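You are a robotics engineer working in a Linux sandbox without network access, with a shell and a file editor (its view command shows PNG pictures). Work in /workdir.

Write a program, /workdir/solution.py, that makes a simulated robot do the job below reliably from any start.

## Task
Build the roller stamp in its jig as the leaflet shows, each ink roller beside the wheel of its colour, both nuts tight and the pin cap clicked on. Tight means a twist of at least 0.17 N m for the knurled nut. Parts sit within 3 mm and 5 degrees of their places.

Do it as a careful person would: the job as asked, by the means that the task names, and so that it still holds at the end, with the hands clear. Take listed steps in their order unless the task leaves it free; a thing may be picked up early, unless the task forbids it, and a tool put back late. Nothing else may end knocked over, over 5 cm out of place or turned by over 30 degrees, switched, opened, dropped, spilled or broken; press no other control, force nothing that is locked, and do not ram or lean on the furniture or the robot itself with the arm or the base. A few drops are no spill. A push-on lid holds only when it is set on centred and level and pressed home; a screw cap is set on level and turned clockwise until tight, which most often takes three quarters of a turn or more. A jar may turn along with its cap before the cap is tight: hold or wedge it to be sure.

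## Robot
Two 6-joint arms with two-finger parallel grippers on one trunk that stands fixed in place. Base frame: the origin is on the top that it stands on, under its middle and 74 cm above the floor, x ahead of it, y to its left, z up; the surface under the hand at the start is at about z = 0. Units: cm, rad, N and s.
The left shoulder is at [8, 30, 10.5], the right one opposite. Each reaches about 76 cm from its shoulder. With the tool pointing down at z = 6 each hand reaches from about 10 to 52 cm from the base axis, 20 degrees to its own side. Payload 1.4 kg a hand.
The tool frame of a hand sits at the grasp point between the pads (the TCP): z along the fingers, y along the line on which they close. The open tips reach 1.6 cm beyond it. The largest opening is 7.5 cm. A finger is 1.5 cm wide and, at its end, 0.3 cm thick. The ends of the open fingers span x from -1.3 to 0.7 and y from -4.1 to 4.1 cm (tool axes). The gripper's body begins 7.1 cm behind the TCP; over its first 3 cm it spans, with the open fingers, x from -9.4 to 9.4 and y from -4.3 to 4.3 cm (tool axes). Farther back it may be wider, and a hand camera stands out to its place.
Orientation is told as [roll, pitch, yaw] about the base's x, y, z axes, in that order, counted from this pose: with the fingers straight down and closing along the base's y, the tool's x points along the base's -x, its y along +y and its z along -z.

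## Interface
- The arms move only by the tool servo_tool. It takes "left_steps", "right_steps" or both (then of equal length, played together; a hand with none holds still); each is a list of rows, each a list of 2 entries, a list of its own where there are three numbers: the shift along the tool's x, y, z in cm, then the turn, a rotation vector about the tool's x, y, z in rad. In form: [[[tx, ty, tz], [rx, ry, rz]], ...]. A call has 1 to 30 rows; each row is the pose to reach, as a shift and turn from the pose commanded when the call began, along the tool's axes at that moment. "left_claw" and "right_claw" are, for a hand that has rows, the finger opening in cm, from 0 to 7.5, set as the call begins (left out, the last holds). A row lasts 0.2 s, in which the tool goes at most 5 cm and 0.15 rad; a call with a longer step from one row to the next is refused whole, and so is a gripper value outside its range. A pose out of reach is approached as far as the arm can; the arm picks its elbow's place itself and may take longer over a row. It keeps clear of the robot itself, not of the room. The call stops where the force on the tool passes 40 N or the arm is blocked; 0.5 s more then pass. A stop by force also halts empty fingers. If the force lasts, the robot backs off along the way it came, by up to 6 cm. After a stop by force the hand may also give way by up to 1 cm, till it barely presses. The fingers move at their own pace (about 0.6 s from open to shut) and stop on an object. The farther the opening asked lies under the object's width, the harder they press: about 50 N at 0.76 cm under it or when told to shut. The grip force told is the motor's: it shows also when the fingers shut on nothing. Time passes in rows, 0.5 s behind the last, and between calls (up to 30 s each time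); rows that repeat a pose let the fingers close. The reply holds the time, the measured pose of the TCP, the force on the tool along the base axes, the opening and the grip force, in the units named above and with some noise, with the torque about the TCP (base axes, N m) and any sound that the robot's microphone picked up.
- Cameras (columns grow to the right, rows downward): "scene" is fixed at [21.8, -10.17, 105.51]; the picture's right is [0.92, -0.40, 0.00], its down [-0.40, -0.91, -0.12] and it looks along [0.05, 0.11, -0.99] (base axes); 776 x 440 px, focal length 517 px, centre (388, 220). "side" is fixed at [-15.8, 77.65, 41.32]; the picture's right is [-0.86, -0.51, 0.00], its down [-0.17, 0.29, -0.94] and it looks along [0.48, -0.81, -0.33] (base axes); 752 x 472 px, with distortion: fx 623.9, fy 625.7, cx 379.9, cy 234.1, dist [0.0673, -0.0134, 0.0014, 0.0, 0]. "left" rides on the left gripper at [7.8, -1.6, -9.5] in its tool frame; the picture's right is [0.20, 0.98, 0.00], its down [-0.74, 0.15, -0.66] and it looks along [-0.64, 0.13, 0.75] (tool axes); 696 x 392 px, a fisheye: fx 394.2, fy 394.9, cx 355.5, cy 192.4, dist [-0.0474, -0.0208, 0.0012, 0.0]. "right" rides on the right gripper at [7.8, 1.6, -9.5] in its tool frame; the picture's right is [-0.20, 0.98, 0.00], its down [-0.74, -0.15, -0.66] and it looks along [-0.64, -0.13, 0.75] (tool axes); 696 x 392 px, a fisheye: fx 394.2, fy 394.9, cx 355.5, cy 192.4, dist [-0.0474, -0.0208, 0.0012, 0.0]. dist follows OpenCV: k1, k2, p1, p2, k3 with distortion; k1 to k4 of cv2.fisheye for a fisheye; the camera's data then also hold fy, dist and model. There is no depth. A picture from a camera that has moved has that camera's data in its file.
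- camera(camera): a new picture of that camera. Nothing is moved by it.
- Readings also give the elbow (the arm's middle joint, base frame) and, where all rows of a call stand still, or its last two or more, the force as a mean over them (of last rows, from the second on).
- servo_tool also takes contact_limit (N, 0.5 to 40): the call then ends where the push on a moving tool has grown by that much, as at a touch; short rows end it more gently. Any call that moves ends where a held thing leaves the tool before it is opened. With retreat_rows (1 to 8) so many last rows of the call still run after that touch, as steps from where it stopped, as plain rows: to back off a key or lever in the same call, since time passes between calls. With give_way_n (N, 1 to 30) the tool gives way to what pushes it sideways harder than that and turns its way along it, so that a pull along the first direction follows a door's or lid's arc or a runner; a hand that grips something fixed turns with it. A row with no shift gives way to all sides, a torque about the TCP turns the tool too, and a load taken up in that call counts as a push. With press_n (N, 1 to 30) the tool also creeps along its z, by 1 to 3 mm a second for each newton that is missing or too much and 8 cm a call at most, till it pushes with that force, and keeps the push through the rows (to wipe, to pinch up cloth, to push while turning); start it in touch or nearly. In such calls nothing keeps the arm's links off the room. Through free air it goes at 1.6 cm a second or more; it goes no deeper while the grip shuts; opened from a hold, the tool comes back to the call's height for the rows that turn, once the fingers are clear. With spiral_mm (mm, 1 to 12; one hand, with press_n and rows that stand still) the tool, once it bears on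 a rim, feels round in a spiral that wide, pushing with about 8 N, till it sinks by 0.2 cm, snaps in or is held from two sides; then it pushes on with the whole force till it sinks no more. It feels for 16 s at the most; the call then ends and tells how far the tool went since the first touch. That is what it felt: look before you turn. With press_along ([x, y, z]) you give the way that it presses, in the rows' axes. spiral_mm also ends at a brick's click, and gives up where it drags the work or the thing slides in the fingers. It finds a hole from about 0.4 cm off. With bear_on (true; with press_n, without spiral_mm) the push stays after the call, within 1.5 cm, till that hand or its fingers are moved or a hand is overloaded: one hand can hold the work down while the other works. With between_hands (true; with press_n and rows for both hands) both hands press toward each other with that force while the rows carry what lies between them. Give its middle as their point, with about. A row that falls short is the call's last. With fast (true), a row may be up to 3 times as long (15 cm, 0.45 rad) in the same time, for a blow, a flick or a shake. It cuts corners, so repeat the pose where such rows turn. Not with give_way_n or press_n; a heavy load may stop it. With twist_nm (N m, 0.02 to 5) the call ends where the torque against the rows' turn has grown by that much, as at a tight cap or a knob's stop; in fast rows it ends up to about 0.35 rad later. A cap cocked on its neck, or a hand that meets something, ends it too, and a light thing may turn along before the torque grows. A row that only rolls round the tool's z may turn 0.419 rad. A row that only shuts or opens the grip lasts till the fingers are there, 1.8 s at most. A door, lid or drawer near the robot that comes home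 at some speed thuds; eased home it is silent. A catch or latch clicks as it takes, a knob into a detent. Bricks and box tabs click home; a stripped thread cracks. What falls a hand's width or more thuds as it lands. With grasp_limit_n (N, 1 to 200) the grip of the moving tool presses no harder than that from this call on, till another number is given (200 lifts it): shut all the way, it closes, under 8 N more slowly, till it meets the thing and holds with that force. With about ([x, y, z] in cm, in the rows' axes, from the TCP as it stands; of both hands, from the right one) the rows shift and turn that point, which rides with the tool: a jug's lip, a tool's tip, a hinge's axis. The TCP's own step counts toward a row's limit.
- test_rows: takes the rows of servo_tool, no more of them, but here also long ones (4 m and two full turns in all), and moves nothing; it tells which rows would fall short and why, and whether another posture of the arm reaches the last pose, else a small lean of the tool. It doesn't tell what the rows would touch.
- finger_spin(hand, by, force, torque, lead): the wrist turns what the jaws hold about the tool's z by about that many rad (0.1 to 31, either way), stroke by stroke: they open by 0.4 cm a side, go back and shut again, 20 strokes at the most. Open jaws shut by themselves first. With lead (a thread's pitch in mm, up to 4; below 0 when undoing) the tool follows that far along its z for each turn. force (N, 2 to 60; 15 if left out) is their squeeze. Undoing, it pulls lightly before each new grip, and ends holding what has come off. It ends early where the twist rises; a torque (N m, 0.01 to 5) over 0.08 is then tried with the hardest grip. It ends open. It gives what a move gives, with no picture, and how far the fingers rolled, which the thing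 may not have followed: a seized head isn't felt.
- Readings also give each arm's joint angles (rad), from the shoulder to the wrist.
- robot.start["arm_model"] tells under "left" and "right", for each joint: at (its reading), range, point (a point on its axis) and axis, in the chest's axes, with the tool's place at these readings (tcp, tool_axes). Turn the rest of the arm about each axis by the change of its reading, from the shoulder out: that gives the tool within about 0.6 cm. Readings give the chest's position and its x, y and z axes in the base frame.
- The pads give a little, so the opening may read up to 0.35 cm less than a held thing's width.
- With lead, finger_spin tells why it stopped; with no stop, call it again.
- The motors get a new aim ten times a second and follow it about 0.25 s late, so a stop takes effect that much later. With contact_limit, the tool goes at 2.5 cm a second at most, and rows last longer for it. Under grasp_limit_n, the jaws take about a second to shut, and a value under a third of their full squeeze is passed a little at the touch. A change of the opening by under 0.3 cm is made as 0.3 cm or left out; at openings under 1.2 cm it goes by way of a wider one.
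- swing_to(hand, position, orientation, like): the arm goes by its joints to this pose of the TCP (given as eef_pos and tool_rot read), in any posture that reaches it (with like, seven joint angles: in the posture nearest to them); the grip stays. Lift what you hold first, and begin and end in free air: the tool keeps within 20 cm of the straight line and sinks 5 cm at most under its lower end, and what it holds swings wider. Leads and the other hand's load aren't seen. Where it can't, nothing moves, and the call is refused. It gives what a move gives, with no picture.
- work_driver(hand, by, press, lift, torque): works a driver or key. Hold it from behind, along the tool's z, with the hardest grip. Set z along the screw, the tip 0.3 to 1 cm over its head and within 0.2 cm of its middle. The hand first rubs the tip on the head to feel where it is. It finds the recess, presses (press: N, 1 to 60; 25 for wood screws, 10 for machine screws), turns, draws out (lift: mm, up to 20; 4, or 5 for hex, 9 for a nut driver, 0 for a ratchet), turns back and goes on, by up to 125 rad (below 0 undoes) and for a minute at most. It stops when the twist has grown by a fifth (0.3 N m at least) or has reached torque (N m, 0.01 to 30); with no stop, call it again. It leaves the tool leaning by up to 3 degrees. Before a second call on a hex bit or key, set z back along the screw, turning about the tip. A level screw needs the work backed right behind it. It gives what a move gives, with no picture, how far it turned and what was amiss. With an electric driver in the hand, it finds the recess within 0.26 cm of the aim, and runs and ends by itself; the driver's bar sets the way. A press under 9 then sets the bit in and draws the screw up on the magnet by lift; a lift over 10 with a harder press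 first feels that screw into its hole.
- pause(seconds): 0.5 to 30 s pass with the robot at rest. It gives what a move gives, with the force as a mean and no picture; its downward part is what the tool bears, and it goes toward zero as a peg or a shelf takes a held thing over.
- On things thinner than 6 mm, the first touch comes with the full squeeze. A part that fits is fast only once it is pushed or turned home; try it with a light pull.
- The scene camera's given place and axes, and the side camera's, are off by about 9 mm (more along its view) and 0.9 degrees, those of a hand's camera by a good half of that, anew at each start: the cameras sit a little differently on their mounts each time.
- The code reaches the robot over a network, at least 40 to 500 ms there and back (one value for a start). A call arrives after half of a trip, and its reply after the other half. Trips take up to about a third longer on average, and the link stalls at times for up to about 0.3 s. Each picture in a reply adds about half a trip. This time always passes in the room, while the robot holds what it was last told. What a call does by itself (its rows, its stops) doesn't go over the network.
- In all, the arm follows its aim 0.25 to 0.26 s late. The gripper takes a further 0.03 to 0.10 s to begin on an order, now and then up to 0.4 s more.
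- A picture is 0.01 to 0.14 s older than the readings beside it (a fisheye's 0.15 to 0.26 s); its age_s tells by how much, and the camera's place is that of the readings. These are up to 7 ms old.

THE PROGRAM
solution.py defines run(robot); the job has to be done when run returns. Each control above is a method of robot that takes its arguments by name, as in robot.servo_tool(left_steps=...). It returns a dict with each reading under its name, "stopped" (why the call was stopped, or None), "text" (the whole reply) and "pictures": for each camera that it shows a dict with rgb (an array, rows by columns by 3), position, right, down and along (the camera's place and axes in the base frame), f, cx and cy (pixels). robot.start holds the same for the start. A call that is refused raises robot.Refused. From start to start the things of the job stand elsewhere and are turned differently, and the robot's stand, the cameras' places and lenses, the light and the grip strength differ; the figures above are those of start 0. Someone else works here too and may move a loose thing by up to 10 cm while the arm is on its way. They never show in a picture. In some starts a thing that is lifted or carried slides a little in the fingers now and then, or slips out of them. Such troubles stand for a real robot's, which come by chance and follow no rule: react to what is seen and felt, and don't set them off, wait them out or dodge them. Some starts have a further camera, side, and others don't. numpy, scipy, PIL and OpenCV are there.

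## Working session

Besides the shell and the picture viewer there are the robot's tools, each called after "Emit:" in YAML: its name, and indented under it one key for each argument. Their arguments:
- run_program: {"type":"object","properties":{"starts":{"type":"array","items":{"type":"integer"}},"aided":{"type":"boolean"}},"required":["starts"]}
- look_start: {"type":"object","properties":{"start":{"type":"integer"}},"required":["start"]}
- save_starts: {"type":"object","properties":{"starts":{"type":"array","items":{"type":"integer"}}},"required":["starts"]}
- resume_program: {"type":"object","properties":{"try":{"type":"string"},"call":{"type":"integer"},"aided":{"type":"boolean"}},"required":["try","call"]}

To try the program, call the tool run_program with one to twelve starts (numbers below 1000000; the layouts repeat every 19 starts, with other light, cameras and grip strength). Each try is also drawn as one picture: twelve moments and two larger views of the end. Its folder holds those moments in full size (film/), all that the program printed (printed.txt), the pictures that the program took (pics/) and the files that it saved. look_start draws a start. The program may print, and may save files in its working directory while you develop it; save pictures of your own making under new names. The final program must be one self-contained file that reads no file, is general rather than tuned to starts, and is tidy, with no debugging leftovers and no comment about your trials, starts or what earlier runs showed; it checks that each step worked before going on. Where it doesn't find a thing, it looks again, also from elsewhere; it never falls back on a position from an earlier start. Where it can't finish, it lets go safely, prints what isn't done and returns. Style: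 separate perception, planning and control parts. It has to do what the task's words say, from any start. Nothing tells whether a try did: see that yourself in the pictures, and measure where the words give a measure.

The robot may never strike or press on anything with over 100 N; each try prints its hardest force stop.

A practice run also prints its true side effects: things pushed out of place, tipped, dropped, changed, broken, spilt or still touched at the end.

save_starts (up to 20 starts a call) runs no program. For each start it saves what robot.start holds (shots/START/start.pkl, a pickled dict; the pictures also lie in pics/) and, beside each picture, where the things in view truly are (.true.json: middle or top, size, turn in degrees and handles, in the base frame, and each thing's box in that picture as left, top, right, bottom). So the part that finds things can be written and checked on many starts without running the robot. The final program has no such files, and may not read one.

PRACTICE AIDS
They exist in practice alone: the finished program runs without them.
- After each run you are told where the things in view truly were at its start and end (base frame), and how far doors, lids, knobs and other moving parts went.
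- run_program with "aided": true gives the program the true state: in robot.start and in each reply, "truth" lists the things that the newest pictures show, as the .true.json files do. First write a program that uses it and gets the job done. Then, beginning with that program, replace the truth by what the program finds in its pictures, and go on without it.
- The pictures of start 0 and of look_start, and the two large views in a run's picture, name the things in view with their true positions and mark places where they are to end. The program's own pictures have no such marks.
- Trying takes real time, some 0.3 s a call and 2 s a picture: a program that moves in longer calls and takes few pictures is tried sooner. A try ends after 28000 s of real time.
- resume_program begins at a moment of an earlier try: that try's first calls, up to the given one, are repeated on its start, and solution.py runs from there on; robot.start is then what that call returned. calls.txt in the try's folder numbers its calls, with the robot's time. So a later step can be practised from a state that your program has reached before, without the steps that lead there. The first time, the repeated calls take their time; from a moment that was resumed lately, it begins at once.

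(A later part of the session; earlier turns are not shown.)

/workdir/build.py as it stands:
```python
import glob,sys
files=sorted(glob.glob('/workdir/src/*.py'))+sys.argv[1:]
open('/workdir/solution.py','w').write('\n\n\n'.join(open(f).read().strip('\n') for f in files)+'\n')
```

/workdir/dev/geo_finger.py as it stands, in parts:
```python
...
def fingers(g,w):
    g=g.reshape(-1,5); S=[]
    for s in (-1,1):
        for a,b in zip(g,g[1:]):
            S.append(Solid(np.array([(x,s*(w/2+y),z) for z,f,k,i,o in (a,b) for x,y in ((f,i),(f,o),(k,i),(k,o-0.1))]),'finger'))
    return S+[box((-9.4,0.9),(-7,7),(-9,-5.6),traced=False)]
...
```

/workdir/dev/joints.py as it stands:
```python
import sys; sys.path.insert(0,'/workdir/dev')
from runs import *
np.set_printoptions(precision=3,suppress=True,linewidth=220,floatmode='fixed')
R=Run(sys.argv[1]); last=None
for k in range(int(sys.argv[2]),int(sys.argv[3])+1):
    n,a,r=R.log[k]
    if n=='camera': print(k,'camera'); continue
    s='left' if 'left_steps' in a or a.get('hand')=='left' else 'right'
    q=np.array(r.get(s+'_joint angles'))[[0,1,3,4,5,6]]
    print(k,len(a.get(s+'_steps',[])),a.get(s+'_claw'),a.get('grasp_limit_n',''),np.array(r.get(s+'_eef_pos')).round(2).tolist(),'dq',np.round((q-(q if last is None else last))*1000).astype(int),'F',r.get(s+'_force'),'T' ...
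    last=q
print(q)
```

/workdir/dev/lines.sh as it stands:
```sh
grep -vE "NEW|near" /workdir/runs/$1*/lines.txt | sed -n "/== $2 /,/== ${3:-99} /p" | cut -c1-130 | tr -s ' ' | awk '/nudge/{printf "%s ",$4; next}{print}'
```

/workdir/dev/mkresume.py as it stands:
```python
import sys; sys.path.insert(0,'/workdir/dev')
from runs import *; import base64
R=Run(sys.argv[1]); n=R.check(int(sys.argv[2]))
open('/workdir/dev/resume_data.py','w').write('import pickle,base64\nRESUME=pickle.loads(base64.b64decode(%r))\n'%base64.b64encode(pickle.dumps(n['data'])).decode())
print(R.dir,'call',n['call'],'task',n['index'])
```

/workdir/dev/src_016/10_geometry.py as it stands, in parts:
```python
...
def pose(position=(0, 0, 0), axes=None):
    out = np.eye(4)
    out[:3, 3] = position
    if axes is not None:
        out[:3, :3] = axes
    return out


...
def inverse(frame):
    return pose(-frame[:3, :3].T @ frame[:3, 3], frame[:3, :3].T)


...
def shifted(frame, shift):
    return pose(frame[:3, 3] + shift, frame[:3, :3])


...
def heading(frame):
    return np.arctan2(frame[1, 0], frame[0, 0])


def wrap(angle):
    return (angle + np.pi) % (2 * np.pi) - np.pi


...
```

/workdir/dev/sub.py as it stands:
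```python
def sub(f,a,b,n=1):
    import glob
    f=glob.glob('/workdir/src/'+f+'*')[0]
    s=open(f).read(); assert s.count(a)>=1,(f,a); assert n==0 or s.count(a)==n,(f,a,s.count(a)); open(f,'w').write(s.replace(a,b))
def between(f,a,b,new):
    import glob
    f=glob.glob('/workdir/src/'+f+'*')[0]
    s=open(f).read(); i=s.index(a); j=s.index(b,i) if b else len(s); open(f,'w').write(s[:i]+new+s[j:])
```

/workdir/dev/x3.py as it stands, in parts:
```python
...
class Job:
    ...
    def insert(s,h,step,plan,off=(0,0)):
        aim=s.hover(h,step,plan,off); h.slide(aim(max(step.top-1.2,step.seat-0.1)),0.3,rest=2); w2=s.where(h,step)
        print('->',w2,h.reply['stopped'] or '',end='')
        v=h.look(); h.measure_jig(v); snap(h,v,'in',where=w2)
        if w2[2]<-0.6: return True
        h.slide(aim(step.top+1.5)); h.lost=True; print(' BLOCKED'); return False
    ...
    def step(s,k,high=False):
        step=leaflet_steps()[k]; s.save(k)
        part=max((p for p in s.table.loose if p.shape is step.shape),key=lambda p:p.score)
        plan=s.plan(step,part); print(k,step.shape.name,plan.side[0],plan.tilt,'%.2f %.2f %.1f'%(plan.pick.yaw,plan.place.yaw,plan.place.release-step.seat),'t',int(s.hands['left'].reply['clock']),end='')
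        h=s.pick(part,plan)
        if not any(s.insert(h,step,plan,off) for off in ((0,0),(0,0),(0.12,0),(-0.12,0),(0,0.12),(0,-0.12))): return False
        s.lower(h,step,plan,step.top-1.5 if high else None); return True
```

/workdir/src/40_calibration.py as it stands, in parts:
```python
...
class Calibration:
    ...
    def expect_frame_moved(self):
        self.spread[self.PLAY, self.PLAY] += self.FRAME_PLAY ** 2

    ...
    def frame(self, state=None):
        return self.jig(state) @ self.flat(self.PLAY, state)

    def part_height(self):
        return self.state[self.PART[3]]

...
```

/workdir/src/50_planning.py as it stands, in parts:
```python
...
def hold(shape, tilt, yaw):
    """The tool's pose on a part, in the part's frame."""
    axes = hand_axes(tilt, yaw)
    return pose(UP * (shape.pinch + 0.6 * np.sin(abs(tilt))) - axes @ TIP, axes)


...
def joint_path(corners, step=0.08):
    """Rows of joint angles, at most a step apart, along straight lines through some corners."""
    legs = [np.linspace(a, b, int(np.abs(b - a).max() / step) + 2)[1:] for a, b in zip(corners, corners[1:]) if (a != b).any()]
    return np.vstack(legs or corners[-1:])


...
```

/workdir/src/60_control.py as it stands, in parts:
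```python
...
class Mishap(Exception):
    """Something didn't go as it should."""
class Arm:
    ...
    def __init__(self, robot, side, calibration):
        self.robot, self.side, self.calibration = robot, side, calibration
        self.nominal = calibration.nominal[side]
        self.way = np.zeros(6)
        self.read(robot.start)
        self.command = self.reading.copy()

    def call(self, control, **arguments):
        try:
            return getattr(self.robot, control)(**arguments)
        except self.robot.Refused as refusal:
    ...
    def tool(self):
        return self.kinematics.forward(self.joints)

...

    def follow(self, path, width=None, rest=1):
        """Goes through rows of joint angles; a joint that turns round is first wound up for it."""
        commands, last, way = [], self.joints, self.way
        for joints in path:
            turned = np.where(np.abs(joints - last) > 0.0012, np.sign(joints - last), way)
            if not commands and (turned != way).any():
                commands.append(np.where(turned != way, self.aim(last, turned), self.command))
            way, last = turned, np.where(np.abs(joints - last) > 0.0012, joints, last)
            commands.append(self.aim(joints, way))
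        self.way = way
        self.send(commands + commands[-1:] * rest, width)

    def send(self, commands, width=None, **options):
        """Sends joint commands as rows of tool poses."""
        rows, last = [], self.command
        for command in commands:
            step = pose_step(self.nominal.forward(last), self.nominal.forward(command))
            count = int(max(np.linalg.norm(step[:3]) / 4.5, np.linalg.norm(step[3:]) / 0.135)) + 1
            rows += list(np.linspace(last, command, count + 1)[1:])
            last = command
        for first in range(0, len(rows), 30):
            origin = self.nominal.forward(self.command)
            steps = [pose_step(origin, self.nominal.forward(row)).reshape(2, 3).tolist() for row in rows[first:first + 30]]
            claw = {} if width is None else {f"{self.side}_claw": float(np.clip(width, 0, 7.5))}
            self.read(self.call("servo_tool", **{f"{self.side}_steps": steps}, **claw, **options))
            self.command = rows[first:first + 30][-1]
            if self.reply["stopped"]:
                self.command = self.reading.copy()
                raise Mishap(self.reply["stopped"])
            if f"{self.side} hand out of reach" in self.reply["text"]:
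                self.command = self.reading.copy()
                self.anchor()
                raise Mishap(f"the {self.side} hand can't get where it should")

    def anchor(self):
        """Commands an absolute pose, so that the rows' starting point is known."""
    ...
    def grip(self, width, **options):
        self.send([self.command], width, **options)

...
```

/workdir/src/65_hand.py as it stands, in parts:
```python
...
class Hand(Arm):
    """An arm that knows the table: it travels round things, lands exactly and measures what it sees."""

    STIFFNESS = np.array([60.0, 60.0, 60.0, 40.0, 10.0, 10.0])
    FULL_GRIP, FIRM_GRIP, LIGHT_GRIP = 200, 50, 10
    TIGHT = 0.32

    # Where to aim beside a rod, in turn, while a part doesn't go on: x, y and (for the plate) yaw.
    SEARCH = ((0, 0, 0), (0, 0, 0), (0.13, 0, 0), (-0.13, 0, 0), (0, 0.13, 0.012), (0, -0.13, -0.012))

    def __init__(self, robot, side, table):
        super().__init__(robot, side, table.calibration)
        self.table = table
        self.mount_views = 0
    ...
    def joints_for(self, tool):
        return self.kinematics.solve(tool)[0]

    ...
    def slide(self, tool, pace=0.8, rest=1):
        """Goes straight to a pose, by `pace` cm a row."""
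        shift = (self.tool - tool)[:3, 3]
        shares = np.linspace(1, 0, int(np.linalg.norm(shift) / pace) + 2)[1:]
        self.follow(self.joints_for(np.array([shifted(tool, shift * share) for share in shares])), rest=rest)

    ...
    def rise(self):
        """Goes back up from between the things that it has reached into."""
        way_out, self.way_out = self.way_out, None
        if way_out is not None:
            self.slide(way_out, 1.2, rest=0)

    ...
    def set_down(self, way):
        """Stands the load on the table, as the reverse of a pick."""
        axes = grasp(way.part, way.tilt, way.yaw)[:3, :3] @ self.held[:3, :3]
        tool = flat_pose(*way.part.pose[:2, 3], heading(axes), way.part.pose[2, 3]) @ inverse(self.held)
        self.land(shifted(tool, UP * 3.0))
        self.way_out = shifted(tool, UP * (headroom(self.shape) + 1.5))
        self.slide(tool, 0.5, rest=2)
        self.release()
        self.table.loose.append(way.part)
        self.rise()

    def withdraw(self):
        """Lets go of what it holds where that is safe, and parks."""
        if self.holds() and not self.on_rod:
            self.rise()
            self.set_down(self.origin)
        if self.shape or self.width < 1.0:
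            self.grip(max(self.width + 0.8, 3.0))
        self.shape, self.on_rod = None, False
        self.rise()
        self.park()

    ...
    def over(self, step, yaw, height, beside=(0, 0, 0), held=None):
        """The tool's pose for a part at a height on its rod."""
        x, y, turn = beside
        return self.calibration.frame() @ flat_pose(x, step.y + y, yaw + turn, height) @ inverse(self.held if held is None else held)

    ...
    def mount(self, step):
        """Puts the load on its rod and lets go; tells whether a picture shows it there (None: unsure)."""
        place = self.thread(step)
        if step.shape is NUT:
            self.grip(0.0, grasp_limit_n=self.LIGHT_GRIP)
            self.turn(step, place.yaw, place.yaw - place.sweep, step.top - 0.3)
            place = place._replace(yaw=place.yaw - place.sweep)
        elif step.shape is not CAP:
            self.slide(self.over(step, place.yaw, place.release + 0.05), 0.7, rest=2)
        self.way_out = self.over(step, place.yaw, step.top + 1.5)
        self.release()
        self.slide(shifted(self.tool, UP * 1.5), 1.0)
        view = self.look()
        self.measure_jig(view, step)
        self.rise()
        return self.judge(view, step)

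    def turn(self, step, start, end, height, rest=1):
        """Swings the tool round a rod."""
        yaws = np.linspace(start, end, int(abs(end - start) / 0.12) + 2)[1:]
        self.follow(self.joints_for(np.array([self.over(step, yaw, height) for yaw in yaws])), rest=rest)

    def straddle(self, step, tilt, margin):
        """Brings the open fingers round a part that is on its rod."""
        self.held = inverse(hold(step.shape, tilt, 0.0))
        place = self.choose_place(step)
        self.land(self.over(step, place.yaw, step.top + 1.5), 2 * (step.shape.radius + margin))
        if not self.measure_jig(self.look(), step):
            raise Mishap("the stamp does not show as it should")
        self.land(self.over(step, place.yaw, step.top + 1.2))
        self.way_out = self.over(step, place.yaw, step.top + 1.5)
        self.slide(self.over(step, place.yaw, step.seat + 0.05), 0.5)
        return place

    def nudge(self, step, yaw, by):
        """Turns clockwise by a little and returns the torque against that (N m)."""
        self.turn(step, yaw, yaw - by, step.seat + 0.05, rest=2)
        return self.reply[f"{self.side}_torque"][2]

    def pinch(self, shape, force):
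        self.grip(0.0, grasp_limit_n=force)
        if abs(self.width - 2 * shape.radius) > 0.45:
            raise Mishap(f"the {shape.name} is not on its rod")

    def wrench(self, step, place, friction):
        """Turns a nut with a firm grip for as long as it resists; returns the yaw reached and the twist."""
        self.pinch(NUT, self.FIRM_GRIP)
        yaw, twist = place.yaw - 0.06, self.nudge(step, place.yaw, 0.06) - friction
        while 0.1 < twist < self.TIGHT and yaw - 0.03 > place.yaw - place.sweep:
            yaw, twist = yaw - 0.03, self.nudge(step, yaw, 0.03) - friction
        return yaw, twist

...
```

```bash
cd /workdir && for r in 020 021 022; do echo == $r; grep -vE "NEW|near" runs/${r}_start3/lines.txt | awk '/== 20/{f=1} f' | cut -c1-140 | head -30; done; python dev/joints.py 023_start3 24 50 | cut -c1-170
```

```text
== 020
 135  1256 == 20 tightening the nut
 139  1267     jig 0.42/515 x2 2 LOW
 139  1267 !! tightening the nut: the stamp does not show as it should
 141  1274 == 20 tightening the nut
 144  1280     jig 0.38/495 x2 2 LOW
 144  1280 !! tightening the nut: the stamp does not show as it should
 146  1287 == 20 tightening the nut
 149  1294     jig 0.47/504 x2 5 LOW
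 149  1294 !! tightening the nut: the stamp does not show as it should
 151  1301 == 20 tightening the nut
 154  1308     jig 0.47/507 x2 4 LOW
 154  1308 !! tightening the nut: the stamp does not show as it should
 156  1315 == 20 tightening the nut
 159  1322     jig 0.46/518 x2 5 LOW
 159  1322 !! tightening the nut: the stamp does not show as it should
 161  1328 == 20 tightening the nut
 164  1335     jig 0.42/504 x2 2 LOW
 164  1335 !! tightening the nut: the stamp does not show as it should
 166  1342 == 20 tightening the nut
 169  1349     jig 0.43/503 x2 4 LOW
 169  1349 !! tightening the nut: the stamp does not show as it should
 171  1355 == 20 tightening the nut
 174  1362     jig 0.45/514 x2 2 LOW
 174  1362 !! tightening the nut: the stamp does not show as it should
 176  1369 !! Not done: tightening the nut, mounting the pin cap, clicking on the pin cap
== 021
== 022
24 4 None  [33.73, -2.03, 14.78] dq [0 0 0 0 0 0] F [6.3, 3.4, 2.4] T [0.05, 0.09, 0.07] w 2.33 52.9 
25 1 0.0 10 [33.71, -2.03, 14.79] dq [ 0 -4  5 -6  0  0] F [5.9, 3.1, 3.6] T [0.02, 0.15, 0.11] w 2.39 13.2 
26 22 None  [32.93, -2.09, 14.46] dq [  53   26  -29   51  574 2452] F [-4.9, -5.9, -3.9] T [0.06, 0.02, 0.09] w 2.39 13.2 
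27 1 3.2  [33.06, -2.13, 14.42] dq [ 0  2 -2  2  9 11] F [-3.5, -6.1, -3.6] T [0.08, 0.03, 0.07] w 3.19 0.0 
28 3 None  [33.13, -2.08, 16.09] dq [  0   5 -73  55   2   0] F [-4.1, -4.7, -2.9] T [0.08, 0.02, 0.08] w 3.19 0.1 
29 camera
30 2 None  [32.99, -1.98, 16.13] dq [  0  11 -18  18  -9   1] F [-3.5, -5.8, -4.1] T [-0.05, -0.1, 0.03] w 3.19 0.1 
31 30 4.2  [33.47, -3.6, 16.98] dq [  -70   -31    12   -35  -520 -2143] F [-1.1, -0.2, 1.0] T [-0.12, 0.01, -0.1] w 4.19 0.1 
32 4 4.2  [34.26, -2.59, 16.53] dq [ -10    8   11   -5  -79 -321] F [-1.8, -0.9, 0.5] T [-0.08, 0.03, -0.08] w 4.19 0.1 
33 4 None  [33.62, -2.38, 16.24] dq [ 17 -29  54 -39   9   7] F [6.2, 3.3, 3.1] T [0.0, 0.07, 0.1] w 4.19 0.1 
34 camera
35 2 None  [34.4, -2.48, 16.72] dq [-19  21 -47  25  -9 -14] F [-5.6, -3.7, -3.9] T [-0.03, -0.08, -0.1] w 4.19 0.0 
36 4 None  [33.75, -2.26, 15.99] dq [ 19  -9  40 -25   9  23] F [5.4, 1.9, 2.4] T [0.02, 0.08, 0.09] w 4.19 0.0 
37 6 None  [34.06, -1.99, 14.56] dq [  2 -14  78 -82   4 -16] F [5.6, 4.7, 3.5] T [-0.03, 0.12, -0.07] w 4.19 0.1 
38 4 None  [34.17, -2.22, 14.46] dq [ -7  -7  16 -24   5  75] F [4.4, 4.3, 3.1] T [0.02, 0.02, 0.09] w 4.19 0.1 
39 1 0.0 10 [34.14, -2.28, 14.47] dq [ 0 -4  4  0  0  7] F [2.9, 4.4, 0.8] T [-0.09, 0.06, 0.03] w 2.39 10.3 
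40 22 None  [32.9, -2.05, 14.1] dq [  75   47  -63  105  599 2403] F [-3.5, -6.1, 0.8] T [0.02, 0.02, 0.11] w 2.36 10.0 
41 1 3.5999999999999996  [32.96, -1.96, 14.23] dq [ 0  2 -5  1  0 13] F [-3.1, -5.1, -3.2] T [0.06, 0.05, 0.09] w 3.56 0.0 
42 23 None  [34.36, -2.13, 14.27] dq [  -80   -21    35   -73  -613 -2493] F [-6.8, -3.5, -3.2] T [-0.02, -0.11, -0.09] w 3.56 0.1 
43 1 0.0 10 [34.16, -2.23, 14.27] dq [ 0  4 -6 16 -4 -7] F [-4.3, -3.0, 0.4] T [-0.01, -0.07, -0.05] w 2.33 10.8 
44 23 None  [32.88, -1.99, 14.08] dq [  80   22  -31   61  611 2487] F [-2.9, -5.6, -0.3] T [0.11, 0.04, 0.1] w 2.33 10.3 
45 1 3.5999999999999996  [32.91, -1.95, 14.09] dq [ 2  0  0  2  6 14] F [-1.9, -3.2, -1.6] T [0.06, 0.08, 0.09] w 3.63 0.1 
46 23 None  [34.2, -2.14, 14.26] dq [  -79   -34    50   -88  -610 -2488] F [-6.2, -3.1, -3.9] T [-0.03, -0.1, -0.1] w 3.63 0.0 
47 1 0.0 10 [34.03, -2.21, 14.25] dq [ 0  3 -5 16 -5 -9] F [-6.0, -3.6, 0.4] T [0.02, -0.08, -0.06] w 2.33 9.5 
48 23 None  [32.89, -2.03, 14.08] dq [  79   26  -38   65  615 2483] F [-3.4, -6.5, -0.3] T [0.07, 0.05, 0.07] w 2.33 9.6 
49 1 3.5999999999999996  [32.93, -1.94, 14.15] dq [ 0  0 -2  0  0 13] F [-4.1, -5.4, -4.1] T [0.04, 0.03, 0.08] w 3.63 0.1 
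50 23 None  [34.18, -2.24, 14.3] dq [  -79   -35    51   -81  -610 -2493] F [-5.2, -4.0, -3.8] T [-0.01, -0.09, -0.08] w 3.63 0.2 
[ 0.740  0.354  1.325  1.265  1.237 -1.229]
```

```bash
cd /workdir && python - <<'EOF'
import sys; sys.path.insert(0,'dev')
from sub import *
sub('60','''    def follow(self, path, width=None, rest=1):''','''    def follow(self, path, width=None, rest=1, **options):''')
sub('60','''        self.send(commands + commands[-1:] * rest, width)''','''        return self.send(commands + commands[-1:] * rest, width, **options)''')
sub('60','''        """Sends joint commands as rows of tool poses."""''','''        """Sends joint commands as rows of tool poses; False if they end early at a twist that was asked for."""''')
sub('60','''                self.command = self.reading.copy()
                raise Mishap(self.reply["stopped"])
''','''                self.command = self.reading.copy()
                if "twist_nm" in options and "twist" in self.reply["stopped"]:
                    return False
                raise Mishap(self.reply["stopped"])
''')
sub('60','''hand can't get where it should")
''','''hand can't get where it should")
        return True
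''')
sub('65','''    FULL_GRIP, FIRM_GRIP, LIGHT_GRIP = 200, 50, 10
    TIGHT = 0.32''','''    FULL_GRIP, LIGHT_GRIP = 200, 10
    SNUG, TIGHT = 0.12, 0.3''')
sub('65','''            self.turn(step, place.yaw, place.yaw - place.sweep, step.top - 0.3)
            place = place._replace(yaw=place.yaw - place.sweep)
''','''            place = place._replace(yaw=self.turn(step, (place.yaw, place.yaw - place.sweep), step.top - 0.3, twist_nm=self.SNUG))
''')
between('65','    def turn(self','    def straddle','''    def turn(self, step, corners, height=None, rest=1, **options):
        """Swings the tool round a rod, from yaw to yaw, and returns the yaw that it has got to."""
        yaws = joint_path(np.array(corners)[:, None], 0.12)[:, 0]
        tools = np.array([self.over(step, yaw, height or step.seat) for yaw in yaws])
        if self.follow(self.joints_for(tools), rest=rest, **options):
            return yaws[-1]
        middle = np.mean(corners)
        return middle + wrap(heading(inverse(self.calibration.frame()) @ self.tool @ self.held) - middle)

''')
sub('65','''self.slide(self.over(step, place.yaw, step.seat + 0.05), 0.5)''','''self.slide(self.over(step, place.yaw, step.seat), 0.5)''')
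sub('65','''        self.turn(step, yaw, yaw - by, step.seat + 0.05, rest=2)''','''        self.turn(step, (yaw, yaw - by), rest=2)''')
between('65','    def wrench(self','        self.rise()\n        self.calibration.expect_frame_moved()','''    def wrench(self, step, yaw, end, friction):
        """One stroke with the full grip: swift while the nut runs freely, in small steps while it resists.
        Returns the yaw reached and the twist there."""
        self.pinch(NUT, self.FULL_GRIP)
        twist = 0.0
        while twist < self.TIGHT and yaw > end:
            if twist < self.SNUG:
                yaw = min(yaw, self.turn(step, (yaw, end), twist_nm=self.SNUG))
            yaw, twist = yaw - 0.04, self.nudge(step, yaw, 0.04) - friction
        return yaw, twist

    def tighten(self, step, tilt):
        """Runs a nut down stroke by stroke, first with a light grip, which also rights it if it sits cocked.
        The pads must not slip round a seated nut, since it then creeps out of the fingers."""
        place = self.straddle(step, tilt, 0.9)
        start, end, opening = place.yaw - 0.08, place.yaw - place.sweep + 0.04, 2 * NUT.radius + 1.2
        loose = max(self.calibration.part_height() - step.seat - 0.25, 0.0) * 2 * np.pi / THREAD_PITCH
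        friction = self.nudge(step, place.yaw, 0.08)
        for turned in np.arange(0, 60, start - end):
            if turned < loose:
                self.pinch(NUT, self.LIGHT_GRIP)
                yaw = self.turn(step, (start, end), twist_nm=self.SNUG)
            else:
                yaw, twist = self.wrench(step, start, end, friction)
                if twist >= self.TIGHT:
                    break
            self.grip(opening)
            self.turn(step, (yaw, place.yaw, start))
        else:
            raise Mishap("the nut does not get tight")
        self.turn(step, (yaw, yaw + 0.03))
        self.grip(opening)
''')
EOF
python dev/mkresume.py 023_start3 30 && python build.py dev/resume_data.py dev/wrap.py
```

```text
/workdir/runs/023_start3 call 30 task 20
```

Emit:
resume_program:
  try: "runs/023_start3"
  call: 675

```text
start 3: the program ran to its end; ended at 1599 s after 115 calls; force stops 0; side effects: roller frame tipped; type was pushed out of place; type was pushed out of place; roller frame was pushed out of place; picture: runs/026_start3/film.png
truly, at the start (base frame, cm): red picture wheel middle [23.1, 6.8, 0.6], turned -33.0 degrees; red ink roller middle [20.7, -20.5, 1.0], turned -92.0 degrees; yellow picture wheel middle [43.9, 19.2, 0.6], turned -94.0 degrees; spacer ring middle [22.3, -6.0, 0.4], turned 150.0 degrees; yellow ink roller middle [29.9, -24.9, 1.0], turned 25.0 degrees; green picture wheel middle [12.3, 15.4, 0.6], turned 171.0 degrees; spacer ring middle [22.5, 21.5, 0.4], turned -90.0 degrees; green ink roller middle [35.4, -13.9, 1.0], turned -109.0 degrees; blue picture wheel middle [40.0, 27.1, 0.6], turned 19.0 degrees; spacer ring middle [31.6, 34.8, 0.4], turned -103.0 degrees; blue ink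 roller middle [16.1, -3.9, 1.0], turned -53.0 degrees; purple picture wheel middle [31.6, 25.8, 0.6], turned -112.0 degrees; spacer ring middle [38.9, -26.0, 0.4], turned 164.0 degrees; purple ink roller middle [26.2, -1.7, 1.0], turned 81.0 degrees; wooden grip middle [26.8, -18.9, 4.8], turned 143.0 degrees; side plate middle [44.0, 7.0, 1.3], turned -90.0 degrees
truly, at the end (base frame, cm): red picture wheel middle [24.5, -52.2, 2.4], turned 121.0 degrees; red ink roller middle [22.7, -49.0, 2.1], turned 117.0 degrees; yellow picture wheel middle [26.2, -51.2, 2.4], turned -59.0 degrees; spacer ring middle [25.4, -51.7, 2.3], turned -59.0 degrees; yellow ink roller middle [24.3, -48.0, 2.1], turned -57.0 degrees; green picture wheel middle [27.8, -50.2, 2.4], turned -59.0 degrees; spacer ring middle [27.0, -50.7, 2.3], turned 121.0 degrees; green ink roller middle [26.0, -47.1, 2.0], turned 119.0 degrees; blue picture wheel middle [29.5, -49.2, 2.4], turned 121.0 degrees; spacer ring middle [30.3, -48.7, 2.3], turned 121.0 degrees; blue ink roller middle [27.6, -46.1, 2.0], turned 118.0 degrees; purple picture wheel middle [31.1, -48.2, 2.4], turned -60.0 degrees; spacer ring middle [28.7, -49.7, 2.3], turned 121.0 degrees; purple ink roller middle [29.2, -45.1, 2.0], turned -59.0 degrees; wooden grip middle [21.3, -39.6, 1.5], turned -59.0 degrees; side plate middle [28.7, -42.4, 1.9], turned 121.0 degrees
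67 tightening the nut: stopped in row 18 (right hand): the torque grew by the amount asked; the commanded pose is
73 tightening the nut: the stamp does not show as it should
78 tightening the nut: the stamp does not show as it should
83 tightening the nut: the stamp does not show as it should
88 tightening the nut: the stamp does not show as it should
93 tightening the nut: the stamp does not show as it should
98 tightening the nut: the stamp does not show as it should
103 tightening the nut: the stamp does not show as it should
108 tightening the nut: the stamp does not show as it should
113 tightening the nut: the stamp does not show as it should
115 Not done: tightening the nut, mounting the pin cap, clicking on the pin cap
```

```bash
cd /workdir && python - <<'EOF'
import sys; sys.path.insert(0,'dev')
from sub import *
sub('60','''if "twist_nm" in options and "twist" in self.reply["stopped"]:''','''if "the torque grew" in self.reply["stopped"]:''')
sub('65','''        if self.shape or self.width < 1.0:
''','''        if self.shape or self.width < 1.0 or self.reply[f"{self.side}_grip_force"] > 2.0:
''')
EOF
python dev/joints.py 026_start3 52 68 | cut -c1-170; python build.py dev/resume_data.py dev/wrap.py
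```

```text
52 21 None  [32.78, -1.98, 13.85] dq [0 0 0 0 0 0] F [-3.2, -6.9, 0.3] T [0.24, 0.06, 0.14] w 2.26 52.8 
53 4 None  [32.73, -1.97, 14.03] dq [ 2 -2 -5 12  5 46] F [2.2, 0.4, -0.3] T [0.1, 0.03, 0.12] w 2.26 53.0 
54 1 3.5999999999999996  [32.79, -2.01, 14.17] dq [ 1 -4  0  2  9 12] F [1.2, -0.2, -2.8] T [0.05, 0.05, 0.06] w 3.56 0.0 
55 24 None  [33.86, -2.14, 14.21] dq [  -70   -36    59  -105  -590 -2400] F [5.4, 3.4, 1.8] T [-0.03, 0.04, 0.09] w 3.56 0.1 
56 1 0.0 200 [33.85, -2.15, 14.22] dq [ 0 -2  0  0  0  2] F [5.7, 2.9, 1.1] T [0.04, 0.05, 0.04] w 2.29 53.2 
57 21 None  [32.85, -1.98, 13.87] dq [  69   40  -51   86  581 2344] F [-2.6, -4.7, 0.5] T [-0.01, 0.01, 0.14] w 2.29 53.5 
58 3 None  [32.83, -1.96, 13.85] dq [  0   9 -12  19   5  49] F [-4.3, -5.6, 0.4] T [0.22, 0.0, 0.1] w 2.29 52.8 
59 1 3.5999999999999996  [32.96, -1.87, 14.0] dq [ 0  2 -7  2  0  7] F [-2.4, -3.7, -2.0] T [0.08, 0.03, 0.07] w 3.6 0.1 
60 24 None  [34.01, -2.11, 14.14] dq [  -70   -44    65  -105  -590 -2409] F [5.9, 3.9, 1.9] T [-0.01, 0.07, 0.01] w 3.6 0.1 
61 1 0.0 200 [33.99, -2.12, 14.16] dq [ 0 -2  0  0  2  4] F [6.1, 3.7, 2.7] T [0.0, 0.01, 0.1] w 2.33 52.9 
62 21 None  [32.81, -2.04, 13.83] dq [  70   33  -40   80  583 2345] F [-4.5, -5.3, 1.1] T [-0.07, -0.02, 0.15] w 2.33 52.8 
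63 3 None  [32.81, -2.01, 13.84] dq [  0  11 -16  25   3  51] F [-4.1, -6.4, 0.1] T [0.22, -0.02, 0.1] w 2.33 52.7 
64 1 3.5999999999999996  [32.84, -1.94, 13.95] dq [ 0  0 -5  0  2  5] F [-2.0, -4.7, -2.5] T [0.07, 0.01, 0.08] w 3.63 0.1 
65 24 None  [33.99, -2.14, 14.02] dq [  -70   -44    68  -110  -586 -2403] F [6.0, 4.0, 2.7] T [-0.01, 0.07, 0.05] w 3.63 0.1 
66 1 0.0 200 [33.88, -2.27, 14.1] dq [ 0 -7  7 -2  1  7] F [5.6, 4.0, 2.3] T [-0.02, 0.02, 0.08] w 2.33 52.7 
67 21 None  [32.96, -2.15, 13.95] dq [  61   -1    5  -28  527 1979] F [2.5, 1.7, 1.8] T [0.18, 0.04, -0.19] w 2.26 53.0 
68 19 None  [33.94, -2.48, 15.35] dq [  -66    52  -133   168  -537 -2101] F [-6.1, -4.3, -8.0] T [-0.14, -0.1, -0.09] w 2.26 53.3 
[ 0.744  0.391  1.225  1.372  1.248 -1.258]
```

Emit:
resume_program:
  try: "runs/023_start3"
  call: 675

```text
start 3: the program ran to its end; ended at 1556 s after 126 calls; force stops 0; side effects: none; picture: runs/027_start3/film.png
truly, at the start (base frame, cm): red picture wheel middle [23.1, 6.8, 0.6], turned -33.0 degrees; red ink roller middle [20.7, -20.5, 1.0], turned -92.0 degrees; yellow picture wheel middle [43.9, 19.2, 0.6], turned -94.0 degrees; spacer ring middle [22.3, -6.0, 0.4], turned 150.0 degrees; yellow ink roller middle [29.9, -24.9, 1.0], turned 25.0 degrees; green picture wheel middle [12.3, 15.4, 0.6], turned 171.0 degrees; spacer ring middle [22.5, 21.5, 0.4], turned -90.0 degrees; green ink roller middle [35.4, -13.9, 1.0], turned -109.0 degrees; blue picture wheel middle [40.0, 27.1, 0.6], turned 19.0 degrees; spacer ring middle [31.6, 34.8, 0.4], turned -103.0 degrees; blue ink roller middle [16.1, -3.9, 1.0], turned -53.0 degrees; purple picture wheel middle [31.6, 25.8, 0.6], turned -112.0 degrees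; spacer ring middle [38.9, -26.0, 0.4], turned 164.0 degrees; purple ink roller middle [26.2, -1.7, 1.0], turned 81.0 degrees; wooden grip middle [26.8, -18.9, 4.8], turned 143.0 degrees; side plate middle [44.0, 7.0, 1.3], turned -90.0 degrees
truly, at the end (base frame, cm): red picture wheel middle [34.1, 9.3, 2.5], turned -54.0 degrees; red ink roller middle [34.0, 5.6, 2.6], turned 9.0 degrees; yellow picture wheel middle [34.1, 9.3, 4.4], turned 155.0 degrees; yellow ink roller middle [34.1, 5.6, 4.5], turned 29.0 degrees; green picture wheel middle [34.1, 9.3, 6.3], turned 141.0 degrees; green ink roller middle [34.0, 5.6, 6.4], turned -106.0 degrees; blue picture wheel middle [34.1, 9.3, 8.2], turned -51.0 degrees; blue ink roller middle [34.1, 5.6, 8.3], turned -73.0 degrees; purple picture wheel middle [34.1, 9.3, 10.1], turned 178.0 degrees; wooden grip middle [34.0, -3.2, 6.4], turned 149.0 degrees; side plate middle [34.1, 3.1, 11.3], turned -91.0 degrees; knurled nut middle [34.1, 9.3, 12.2], turned 57.0 degrees; knurled nut middle [33.9, -3.2, 12.2], turned 75.0 degrees; pin cap middle [34.0, 5.6, 12.3], turned -62.0 degrees; exclamation mark block middle [25.0, -44.0, 1.4], turned -102.0 degrees; letter a block middle [24.0, -55.0, 1.4], turned -75.0 degrees
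126 The stamp is built.
```

```bash
cd /workdir && sh dev/lines.sh 027_start3 20; python dev/joints.py 027_start3 65 76 | cut -c1-170;  python dev/joints.py 027_start3 108 126 | cut -c1-190
```

```text
 0 0 == 20 tightening the nut
 4 1268 jig 0.61/534 x2 4 LOW
 4 1268 height 0.58
 7 1274 slide straddle err [-0.04 0.13 0.4 ] z 13.97
0.09 0.08 0.08 0.14 0.12 0.11  67 1462 STOP stopped in row 8 (right hand): the torque grew by the amount asked; the commanded pose is now the measured one
0.16 0.12  74 1478 STOP stopped in row 2 (right hand): the torque grew by the amount asked; the commanded pose is now the measured one
0.30 0.72  80 1485 jig 0.55/543 x2 49 LOW
 80 1485 height 0.08
 80 1485 == 21 mounting the pin cap
 83 1492 take pin cap right tilt 0.32 yaw 0.00 [ 33.79 -30.4 ] score 0.94 cost 2.29
 86 1497 part 1.00/54 x2 0 
 89 1500 part 1.00/61 x2 0 
 92 1505 slide take err [0.01 0.05 0.04] z 2.12
 94 1508 slide take err [0.11 0.04 0.17] z 5.24
 95 1508 load 1.00/38 x2 1 
 95 1508 held shift [ 0.15 -0.02 -0. ] turn [ 0. 0. -0.] w 1.27
 98 1515 load 0.96/24 x2 0 
 98 1515 held shift [ 0. -0.01 -0.01] turn [ 0. -0. -0.] w 1.27
 98 1515 jig 0.59/536 x2 6 LOW
 104 1524 hover [-0.03 -0.09 0.46] beside (0, 0, 0) release 0.00
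 105 1526 slide thread err [-0.04 -0.1 0.03] z 13.67
 107 1528 slide mount err [0.09 0.08 0.21] z 15.46
 108 1528 jig 0.63/506 x2 24 LOW
 108 1528 height 0.12
 109 1529 presence 0.37
 109 1529 == 22 clicking on the pin cap
 112 1533 jig 0.67/488 x2 13 
 112 1533 height 0.13
 115 1538 slide straddle err [ 0.06 -0.07 -0.03] z 13.64
 121 1546 heard snap
 126 1556 !! The stamp is built.
65 24 None  [33.87, -2.17, 14.03] dq [0 0 0 0 0 0] F [6.3, 4.4, 2.4] T [-0.02, 0.06, 0.07] w 3.63 0.1 
66 1 0.0 200 [33.87, -2.19, 14.08] dq [ 0 -2  0  0  0  0] F [5.5, 2.9, 2.3] T [0.06, 0.04, 0.03] w 2.33 53.0 
67 21 None  [33.4, -2.35, 14.05] dq [  26  -71  106 -187  210  860] F [0.3, -0.2, 0.0] T [0.04, 0.1, -0.19] w 2.26 53.1 
68 4 None  [33.41, -2.33, 14.22] dq [ 2 -2 -3  2  5  3] F [2.3, 1.4, -2.7] T [-0.03, 0.06, 0.16] w 2.26 53.3 
69 14 None  [32.73, -1.98, 13.95] dq [  45  103 -148  262  375 1449] F [-3.7, -5.9, -0.9] T [0.16, -0.03, 0.19] w 2.29 53.1 
70 4 None  [33.02, -2.2, 13.9] dq [-10  12 -16  23   2  51] F [-4.8, -5.7, -0.1] T [0.22, 0.0, 0.12] w 2.26 52.7 
71 1 3.5999999999999996  [33.05, -2.18, 13.91] dq [ 1  2 -2  0  2  5] F [-3.0, -4.0, -1.7] T [0.09, 0.02, 0.08] w 3.56 0.2 
72 24 None  [33.71, -2.24, 14.26] dq [  -63   -44    54   -81  -594 -2400] F [5.3, 3.5, 2.1] T [-0.04, 0.03, 0.1] w 3.56 0.1 
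73 1 0.0 200 [33.71, -2.23, 14.26] dq [ 0  0  0 -1  0  2] F [4.6, 2.8, 1.5] T [0.01, 0.08, 0.07] w 2.26 52.9 
74 21 None  [33.67, -2.36, 14.2] dq [  2 -16  26 -25   7  24] F [-4.9, -3.2, 0.2] T [0.02, -0.03, -0.13] w 2.29 52.9 
75 4 None  [33.97, -2.39, 14.11] dq [ -8  34 -45  37  -5   2] F [-5.2, -4.2, -0.4] T [0.05, -0.23, 0.3] w 2.29 53.0 
76 4 None  [33.96, -2.45, 14.26] dq [  0 -18  19 -18   3  12] F [5.8, 2.7, 2.6] T [-0.04, 0.01, 0.72] w 2.29 53.0 
[ 0.744  0.342  1.342  1.244  1.258 -1.126]
108 camera
109 2 None  [33.5, 6.9, 16.91] dq [0 0 0 0 0 0] F [-4.7, -7.0, -3.8] T [0.03, -0.12, 0.01] w 2.17 0.1 
110 4 2.2  [33.86, 5.99, 17.62] dq [ -23  -12   -9   28  -59 -189] F [1.0, 2.6, -1.8] T [0.02, -0.12, -0.06] w 2.17 0.0 
111 4 None  [33.2, 6.48, 16.68] dq [ 23 -16  63 -45  13  16] F [6.7, 6.5, 4.4] T [-0.04, 0.07, 0.12] w 2.17 0.1 
112 camera
113 2 None  [34.01, 6.04, 17.19] dq [-25  16 -44  28 -17 -19] F [-5.5, -6.4, -4.9] T [0.02, -0.09, -0.07] w 2.17 0.1 
114 4 None  [33.41, 6.47, 16.6] dq [ 19 -25  63 -46  16  19] F [5.7, 6.2, 3.9] T [-0.06, 0.06, 0.1] w 2.17 0.0 
115 6 None  [33.47, 6.47, 14.61] dq [  2 -19 112 -87   1 -12] F [5.7, 7.3, 3.0] T [-0.02, 0.11, -0.05] w 2.17 0.0 
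116 1 0.0 200 [33.42, 6.52, 14.7] dq [ 0 -3  1 -2 -1  0] F [4.3, 5.3, 3.5] T [0.01, 0.03, -0.07] w 1.3 53.0 
117 4 None  [33.27, 6.53, 14.42] dq [ 4 -2 12 -7  1  0] F [3.0, 4.1, 7.5] T [-0.04, 0.09, -0.03] w 1.3 52.6 
118 4 None  [33.25, 6.57, 14.34] dq [ 0 -2  9 -7  0  0] F [1.5, 2.3, 10.4] T [-0.03, 0.08, -0.02] w 1.3 52.4 
119 4 None  [33.24, 6.59, 14.26] dq [ 1  2  2 -1  0  0] F [1.0, 1.8, 13.9] T [-0.03, 0.1, 0.0] w 1.3 52.9 
120 4 None  [33.21, 6.58, 14.17] dq [0 0 2 0 0 0] F [1.0, -0.4, 15.2] T [-0.03, 0.07, -0.02] w 1.3 52.4 
121 4 None  [33.18, 6.58, 13.98] dq [ 0 -2 10 -9  0  0] F [-1.7, -2.6, 17.3] T [0.07, 0.1, -0.03] w 1.3 52.3 snap
122 5 None  [33.28, 6.47, 14.47] dq [ 0 -7 -7  5  4  0] F [-1.1, -1.5, -6.1] T [0.12, -0.01, -0.01] w 1.3 52.9 
123 1 2.2  [33.28, 6.52, 14.54] dq [ 0  0 -2  2  0  0] F [-0.9, -1.1, -2.5] T [0.04, 0.09, -0.01] w 2.2 0.1 
124 4 None  [33.82, 6.57, 17.03] dq [ -14   54 -190  131   -9    5] F [-6.7, -6.5, -4.2] T [0.04, -0.08, -0.11] w 2.2 0.2 
125 25 None  [16.12, -44.9, 19.49] dq [-1883 -1206  1131   -46    60   124] F [1.7, -0.6, 3.1] T [0.09, 0.02, 0.06] w 2.2 0.1 
126 0 None  [15.93, -44.98, 19.43] dq [-12   0   2   0   0  -2] F [1.8, 0.3, 2.9] T [0.09, 0.0, 0.07] w 2.2 0.0 
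[-0.986 -0.606  1.995  1.237  1.552 -0.070]
```

View /workdir/runs/027_start3/film.png

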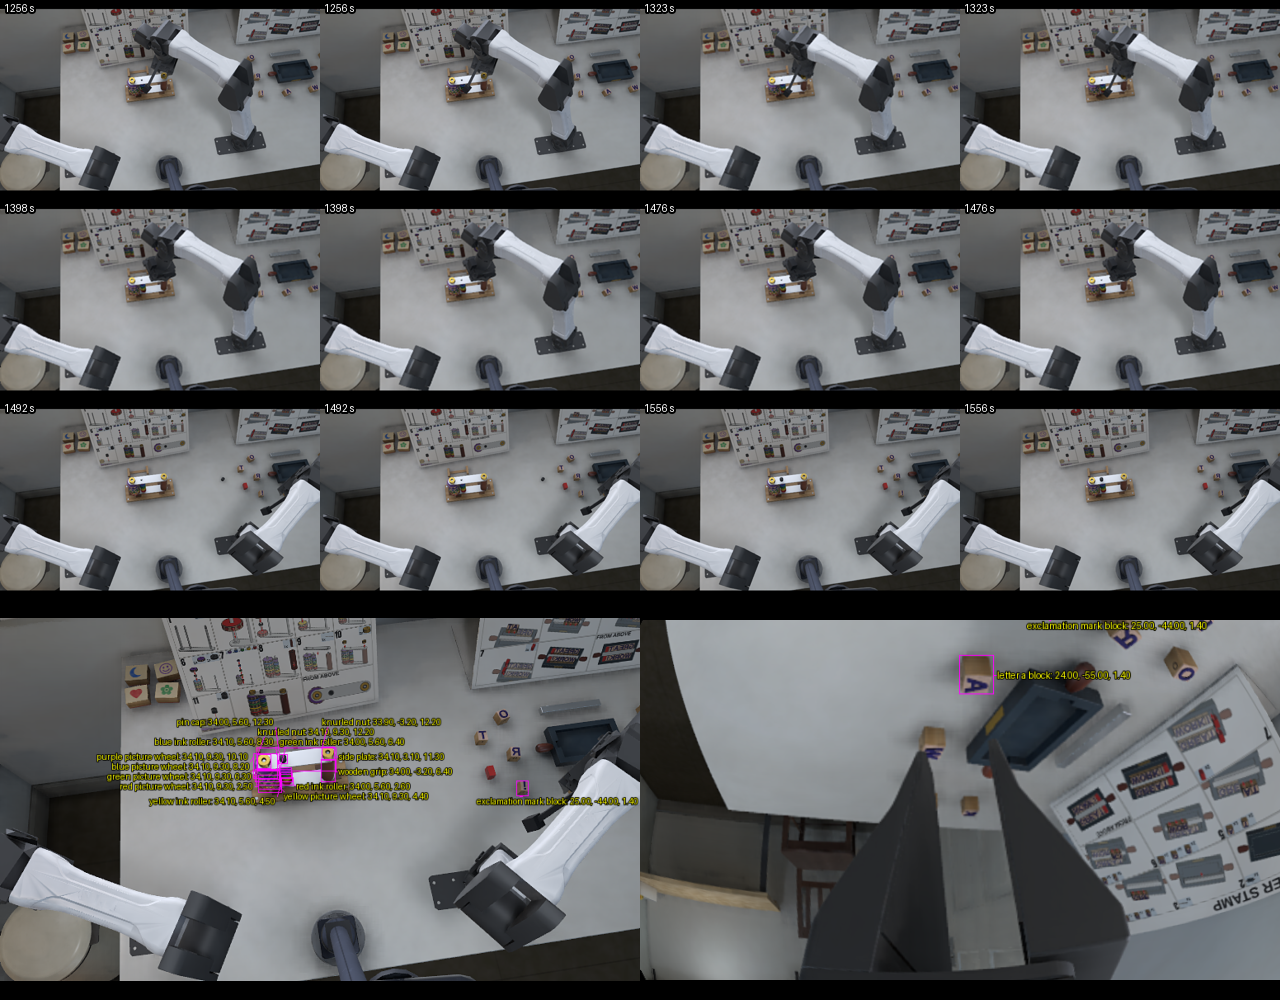

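```bash
cd /workdir && python - <<'EOF'
import sys; sys.path.insert(0,'dev')
from sub import *
sub('65','''    FULL_GRIP, LIGHT_GRIP = 200, 10
    SNUG, TIGHT = 0.12, 0.3''','''    FULL_GRIP, FIRM_GRIP, LIGHT_GRIP = 200, 42, 10
    SNUG, TIGHT = 0.12, 0.27''')
sub('65','''self.held = inverse(hold(step.shape, tilt, 0.0))''','''self.held = inverse(shifted(hold(step.shape, tilt, 0.0), UP * 0.08))''')
between('65','    def nudge(self','    def pinch','''    def nudge(self, step, yaw, by):
        """Turns clockwise by a little and returns the torque against that (N m), as the last joint feels it."""
        self.turn(step, (yaw, yaw - by), rest=2)
        along = self.tool[:3, 2]
        return along @ self.reply[f"{self.side}_torque"] / along[2]

''')
between('65','    def wrench(self','        self.rise()\n        self.calibration.expect_frame_moved()','''    def wrench(self, step, yaw, end, friction):
        """One stroke with a firm grip: swift while the nut runs freely, then in a few small steps.
        Returns the yaw reached and the twist there."""
        self.pinch(NUT, self.FIRM_GRIP)
        twist = 0.0
        while twist < self.TIGHT and yaw > end:
            if twist < self.SNUG:
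                yaw = min(yaw, self.turn(step, (yaw, end), twist_nm=self.SNUG))
                end = max(end, yaw - 0.9)
            yaw, twist = yaw - 0.03, self.nudge(step, yaw, 0.03) - friction
        return yaw, twist

    def tighten(self, step, tilt):
        """Runs a nut down stroke by stroke, first with a light grip, which also rights it if it sits cocked.
        The pads must not slip far round a seated nut, since it then creeps out of the fingers."""
        place = self.straddle(step, tilt, 0.9)
        start, end, opening = place.yaw - 0.08, place.yaw - place.sweep + 0.03, 2 * NUT.radius + 1.2
        loose = max(self.calibration.part_height() - step.seat - 0.25, 0.0) * 2 * np.pi / THREAD_PITCH
        level, friction = self.over(step, start, step.seat)[2, 3], self.nudge(step, place.yaw, 0.08)
        for turned in np.arange(0, 60, start - end):
            if turned < loose:
                self.pinch(NUT, self.LIGHT_GRIP)
                yaw = self.turn(step, (start, end), twist_nm=self.SNUG)
            else:
                yaw, twist = self.wrench(step, start, end, friction)
                if twist >= self.TIGHT:
                    break
            self.grip(opening)
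            self.turn(step, (yaw, place.yaw, start))
            self.held = self.held @ pose(UP * 0.5 * min(self.tool[2, 3] - level + 0.05, 0.0))
        else:
            raise Mishap("the nut does not get tight")
        self.send([self.reading] * 2)
        self.grip(opening)
        self.way_out = shifted(self.tool, UP * 2.2)
''')
EOF
grep -n "def tighten" -A32 src/65_hand.py | tail -14; python build.py dev/wrap.py
```

```text
324-            raise Mishap("the nut does not get tight")
325-        self.send([self.reading] * 2)
326-        self.grip(opening)
327-        self.way_out = shifted(self.tool, UP * 2.2)
328-        self.rise()
329-        self.calibration.expect_frame_moved()
330-        if self.measure_jig(self.look(), step) and self.calibration.part_height() > step.seat + 0.3:
331-            raise Mishap("the nut has stuck above the side plate")
332-
333-    def click(self, step, tilt):
334-        """Pushes the cap straight down, harder and harder, until it's heard to snap."""
335-        self.straddle(step, tilt, 0.4)
336-        self.pinch(CAP, self.FULL_GRIP)
337-        base, heard = self.command, ""
```

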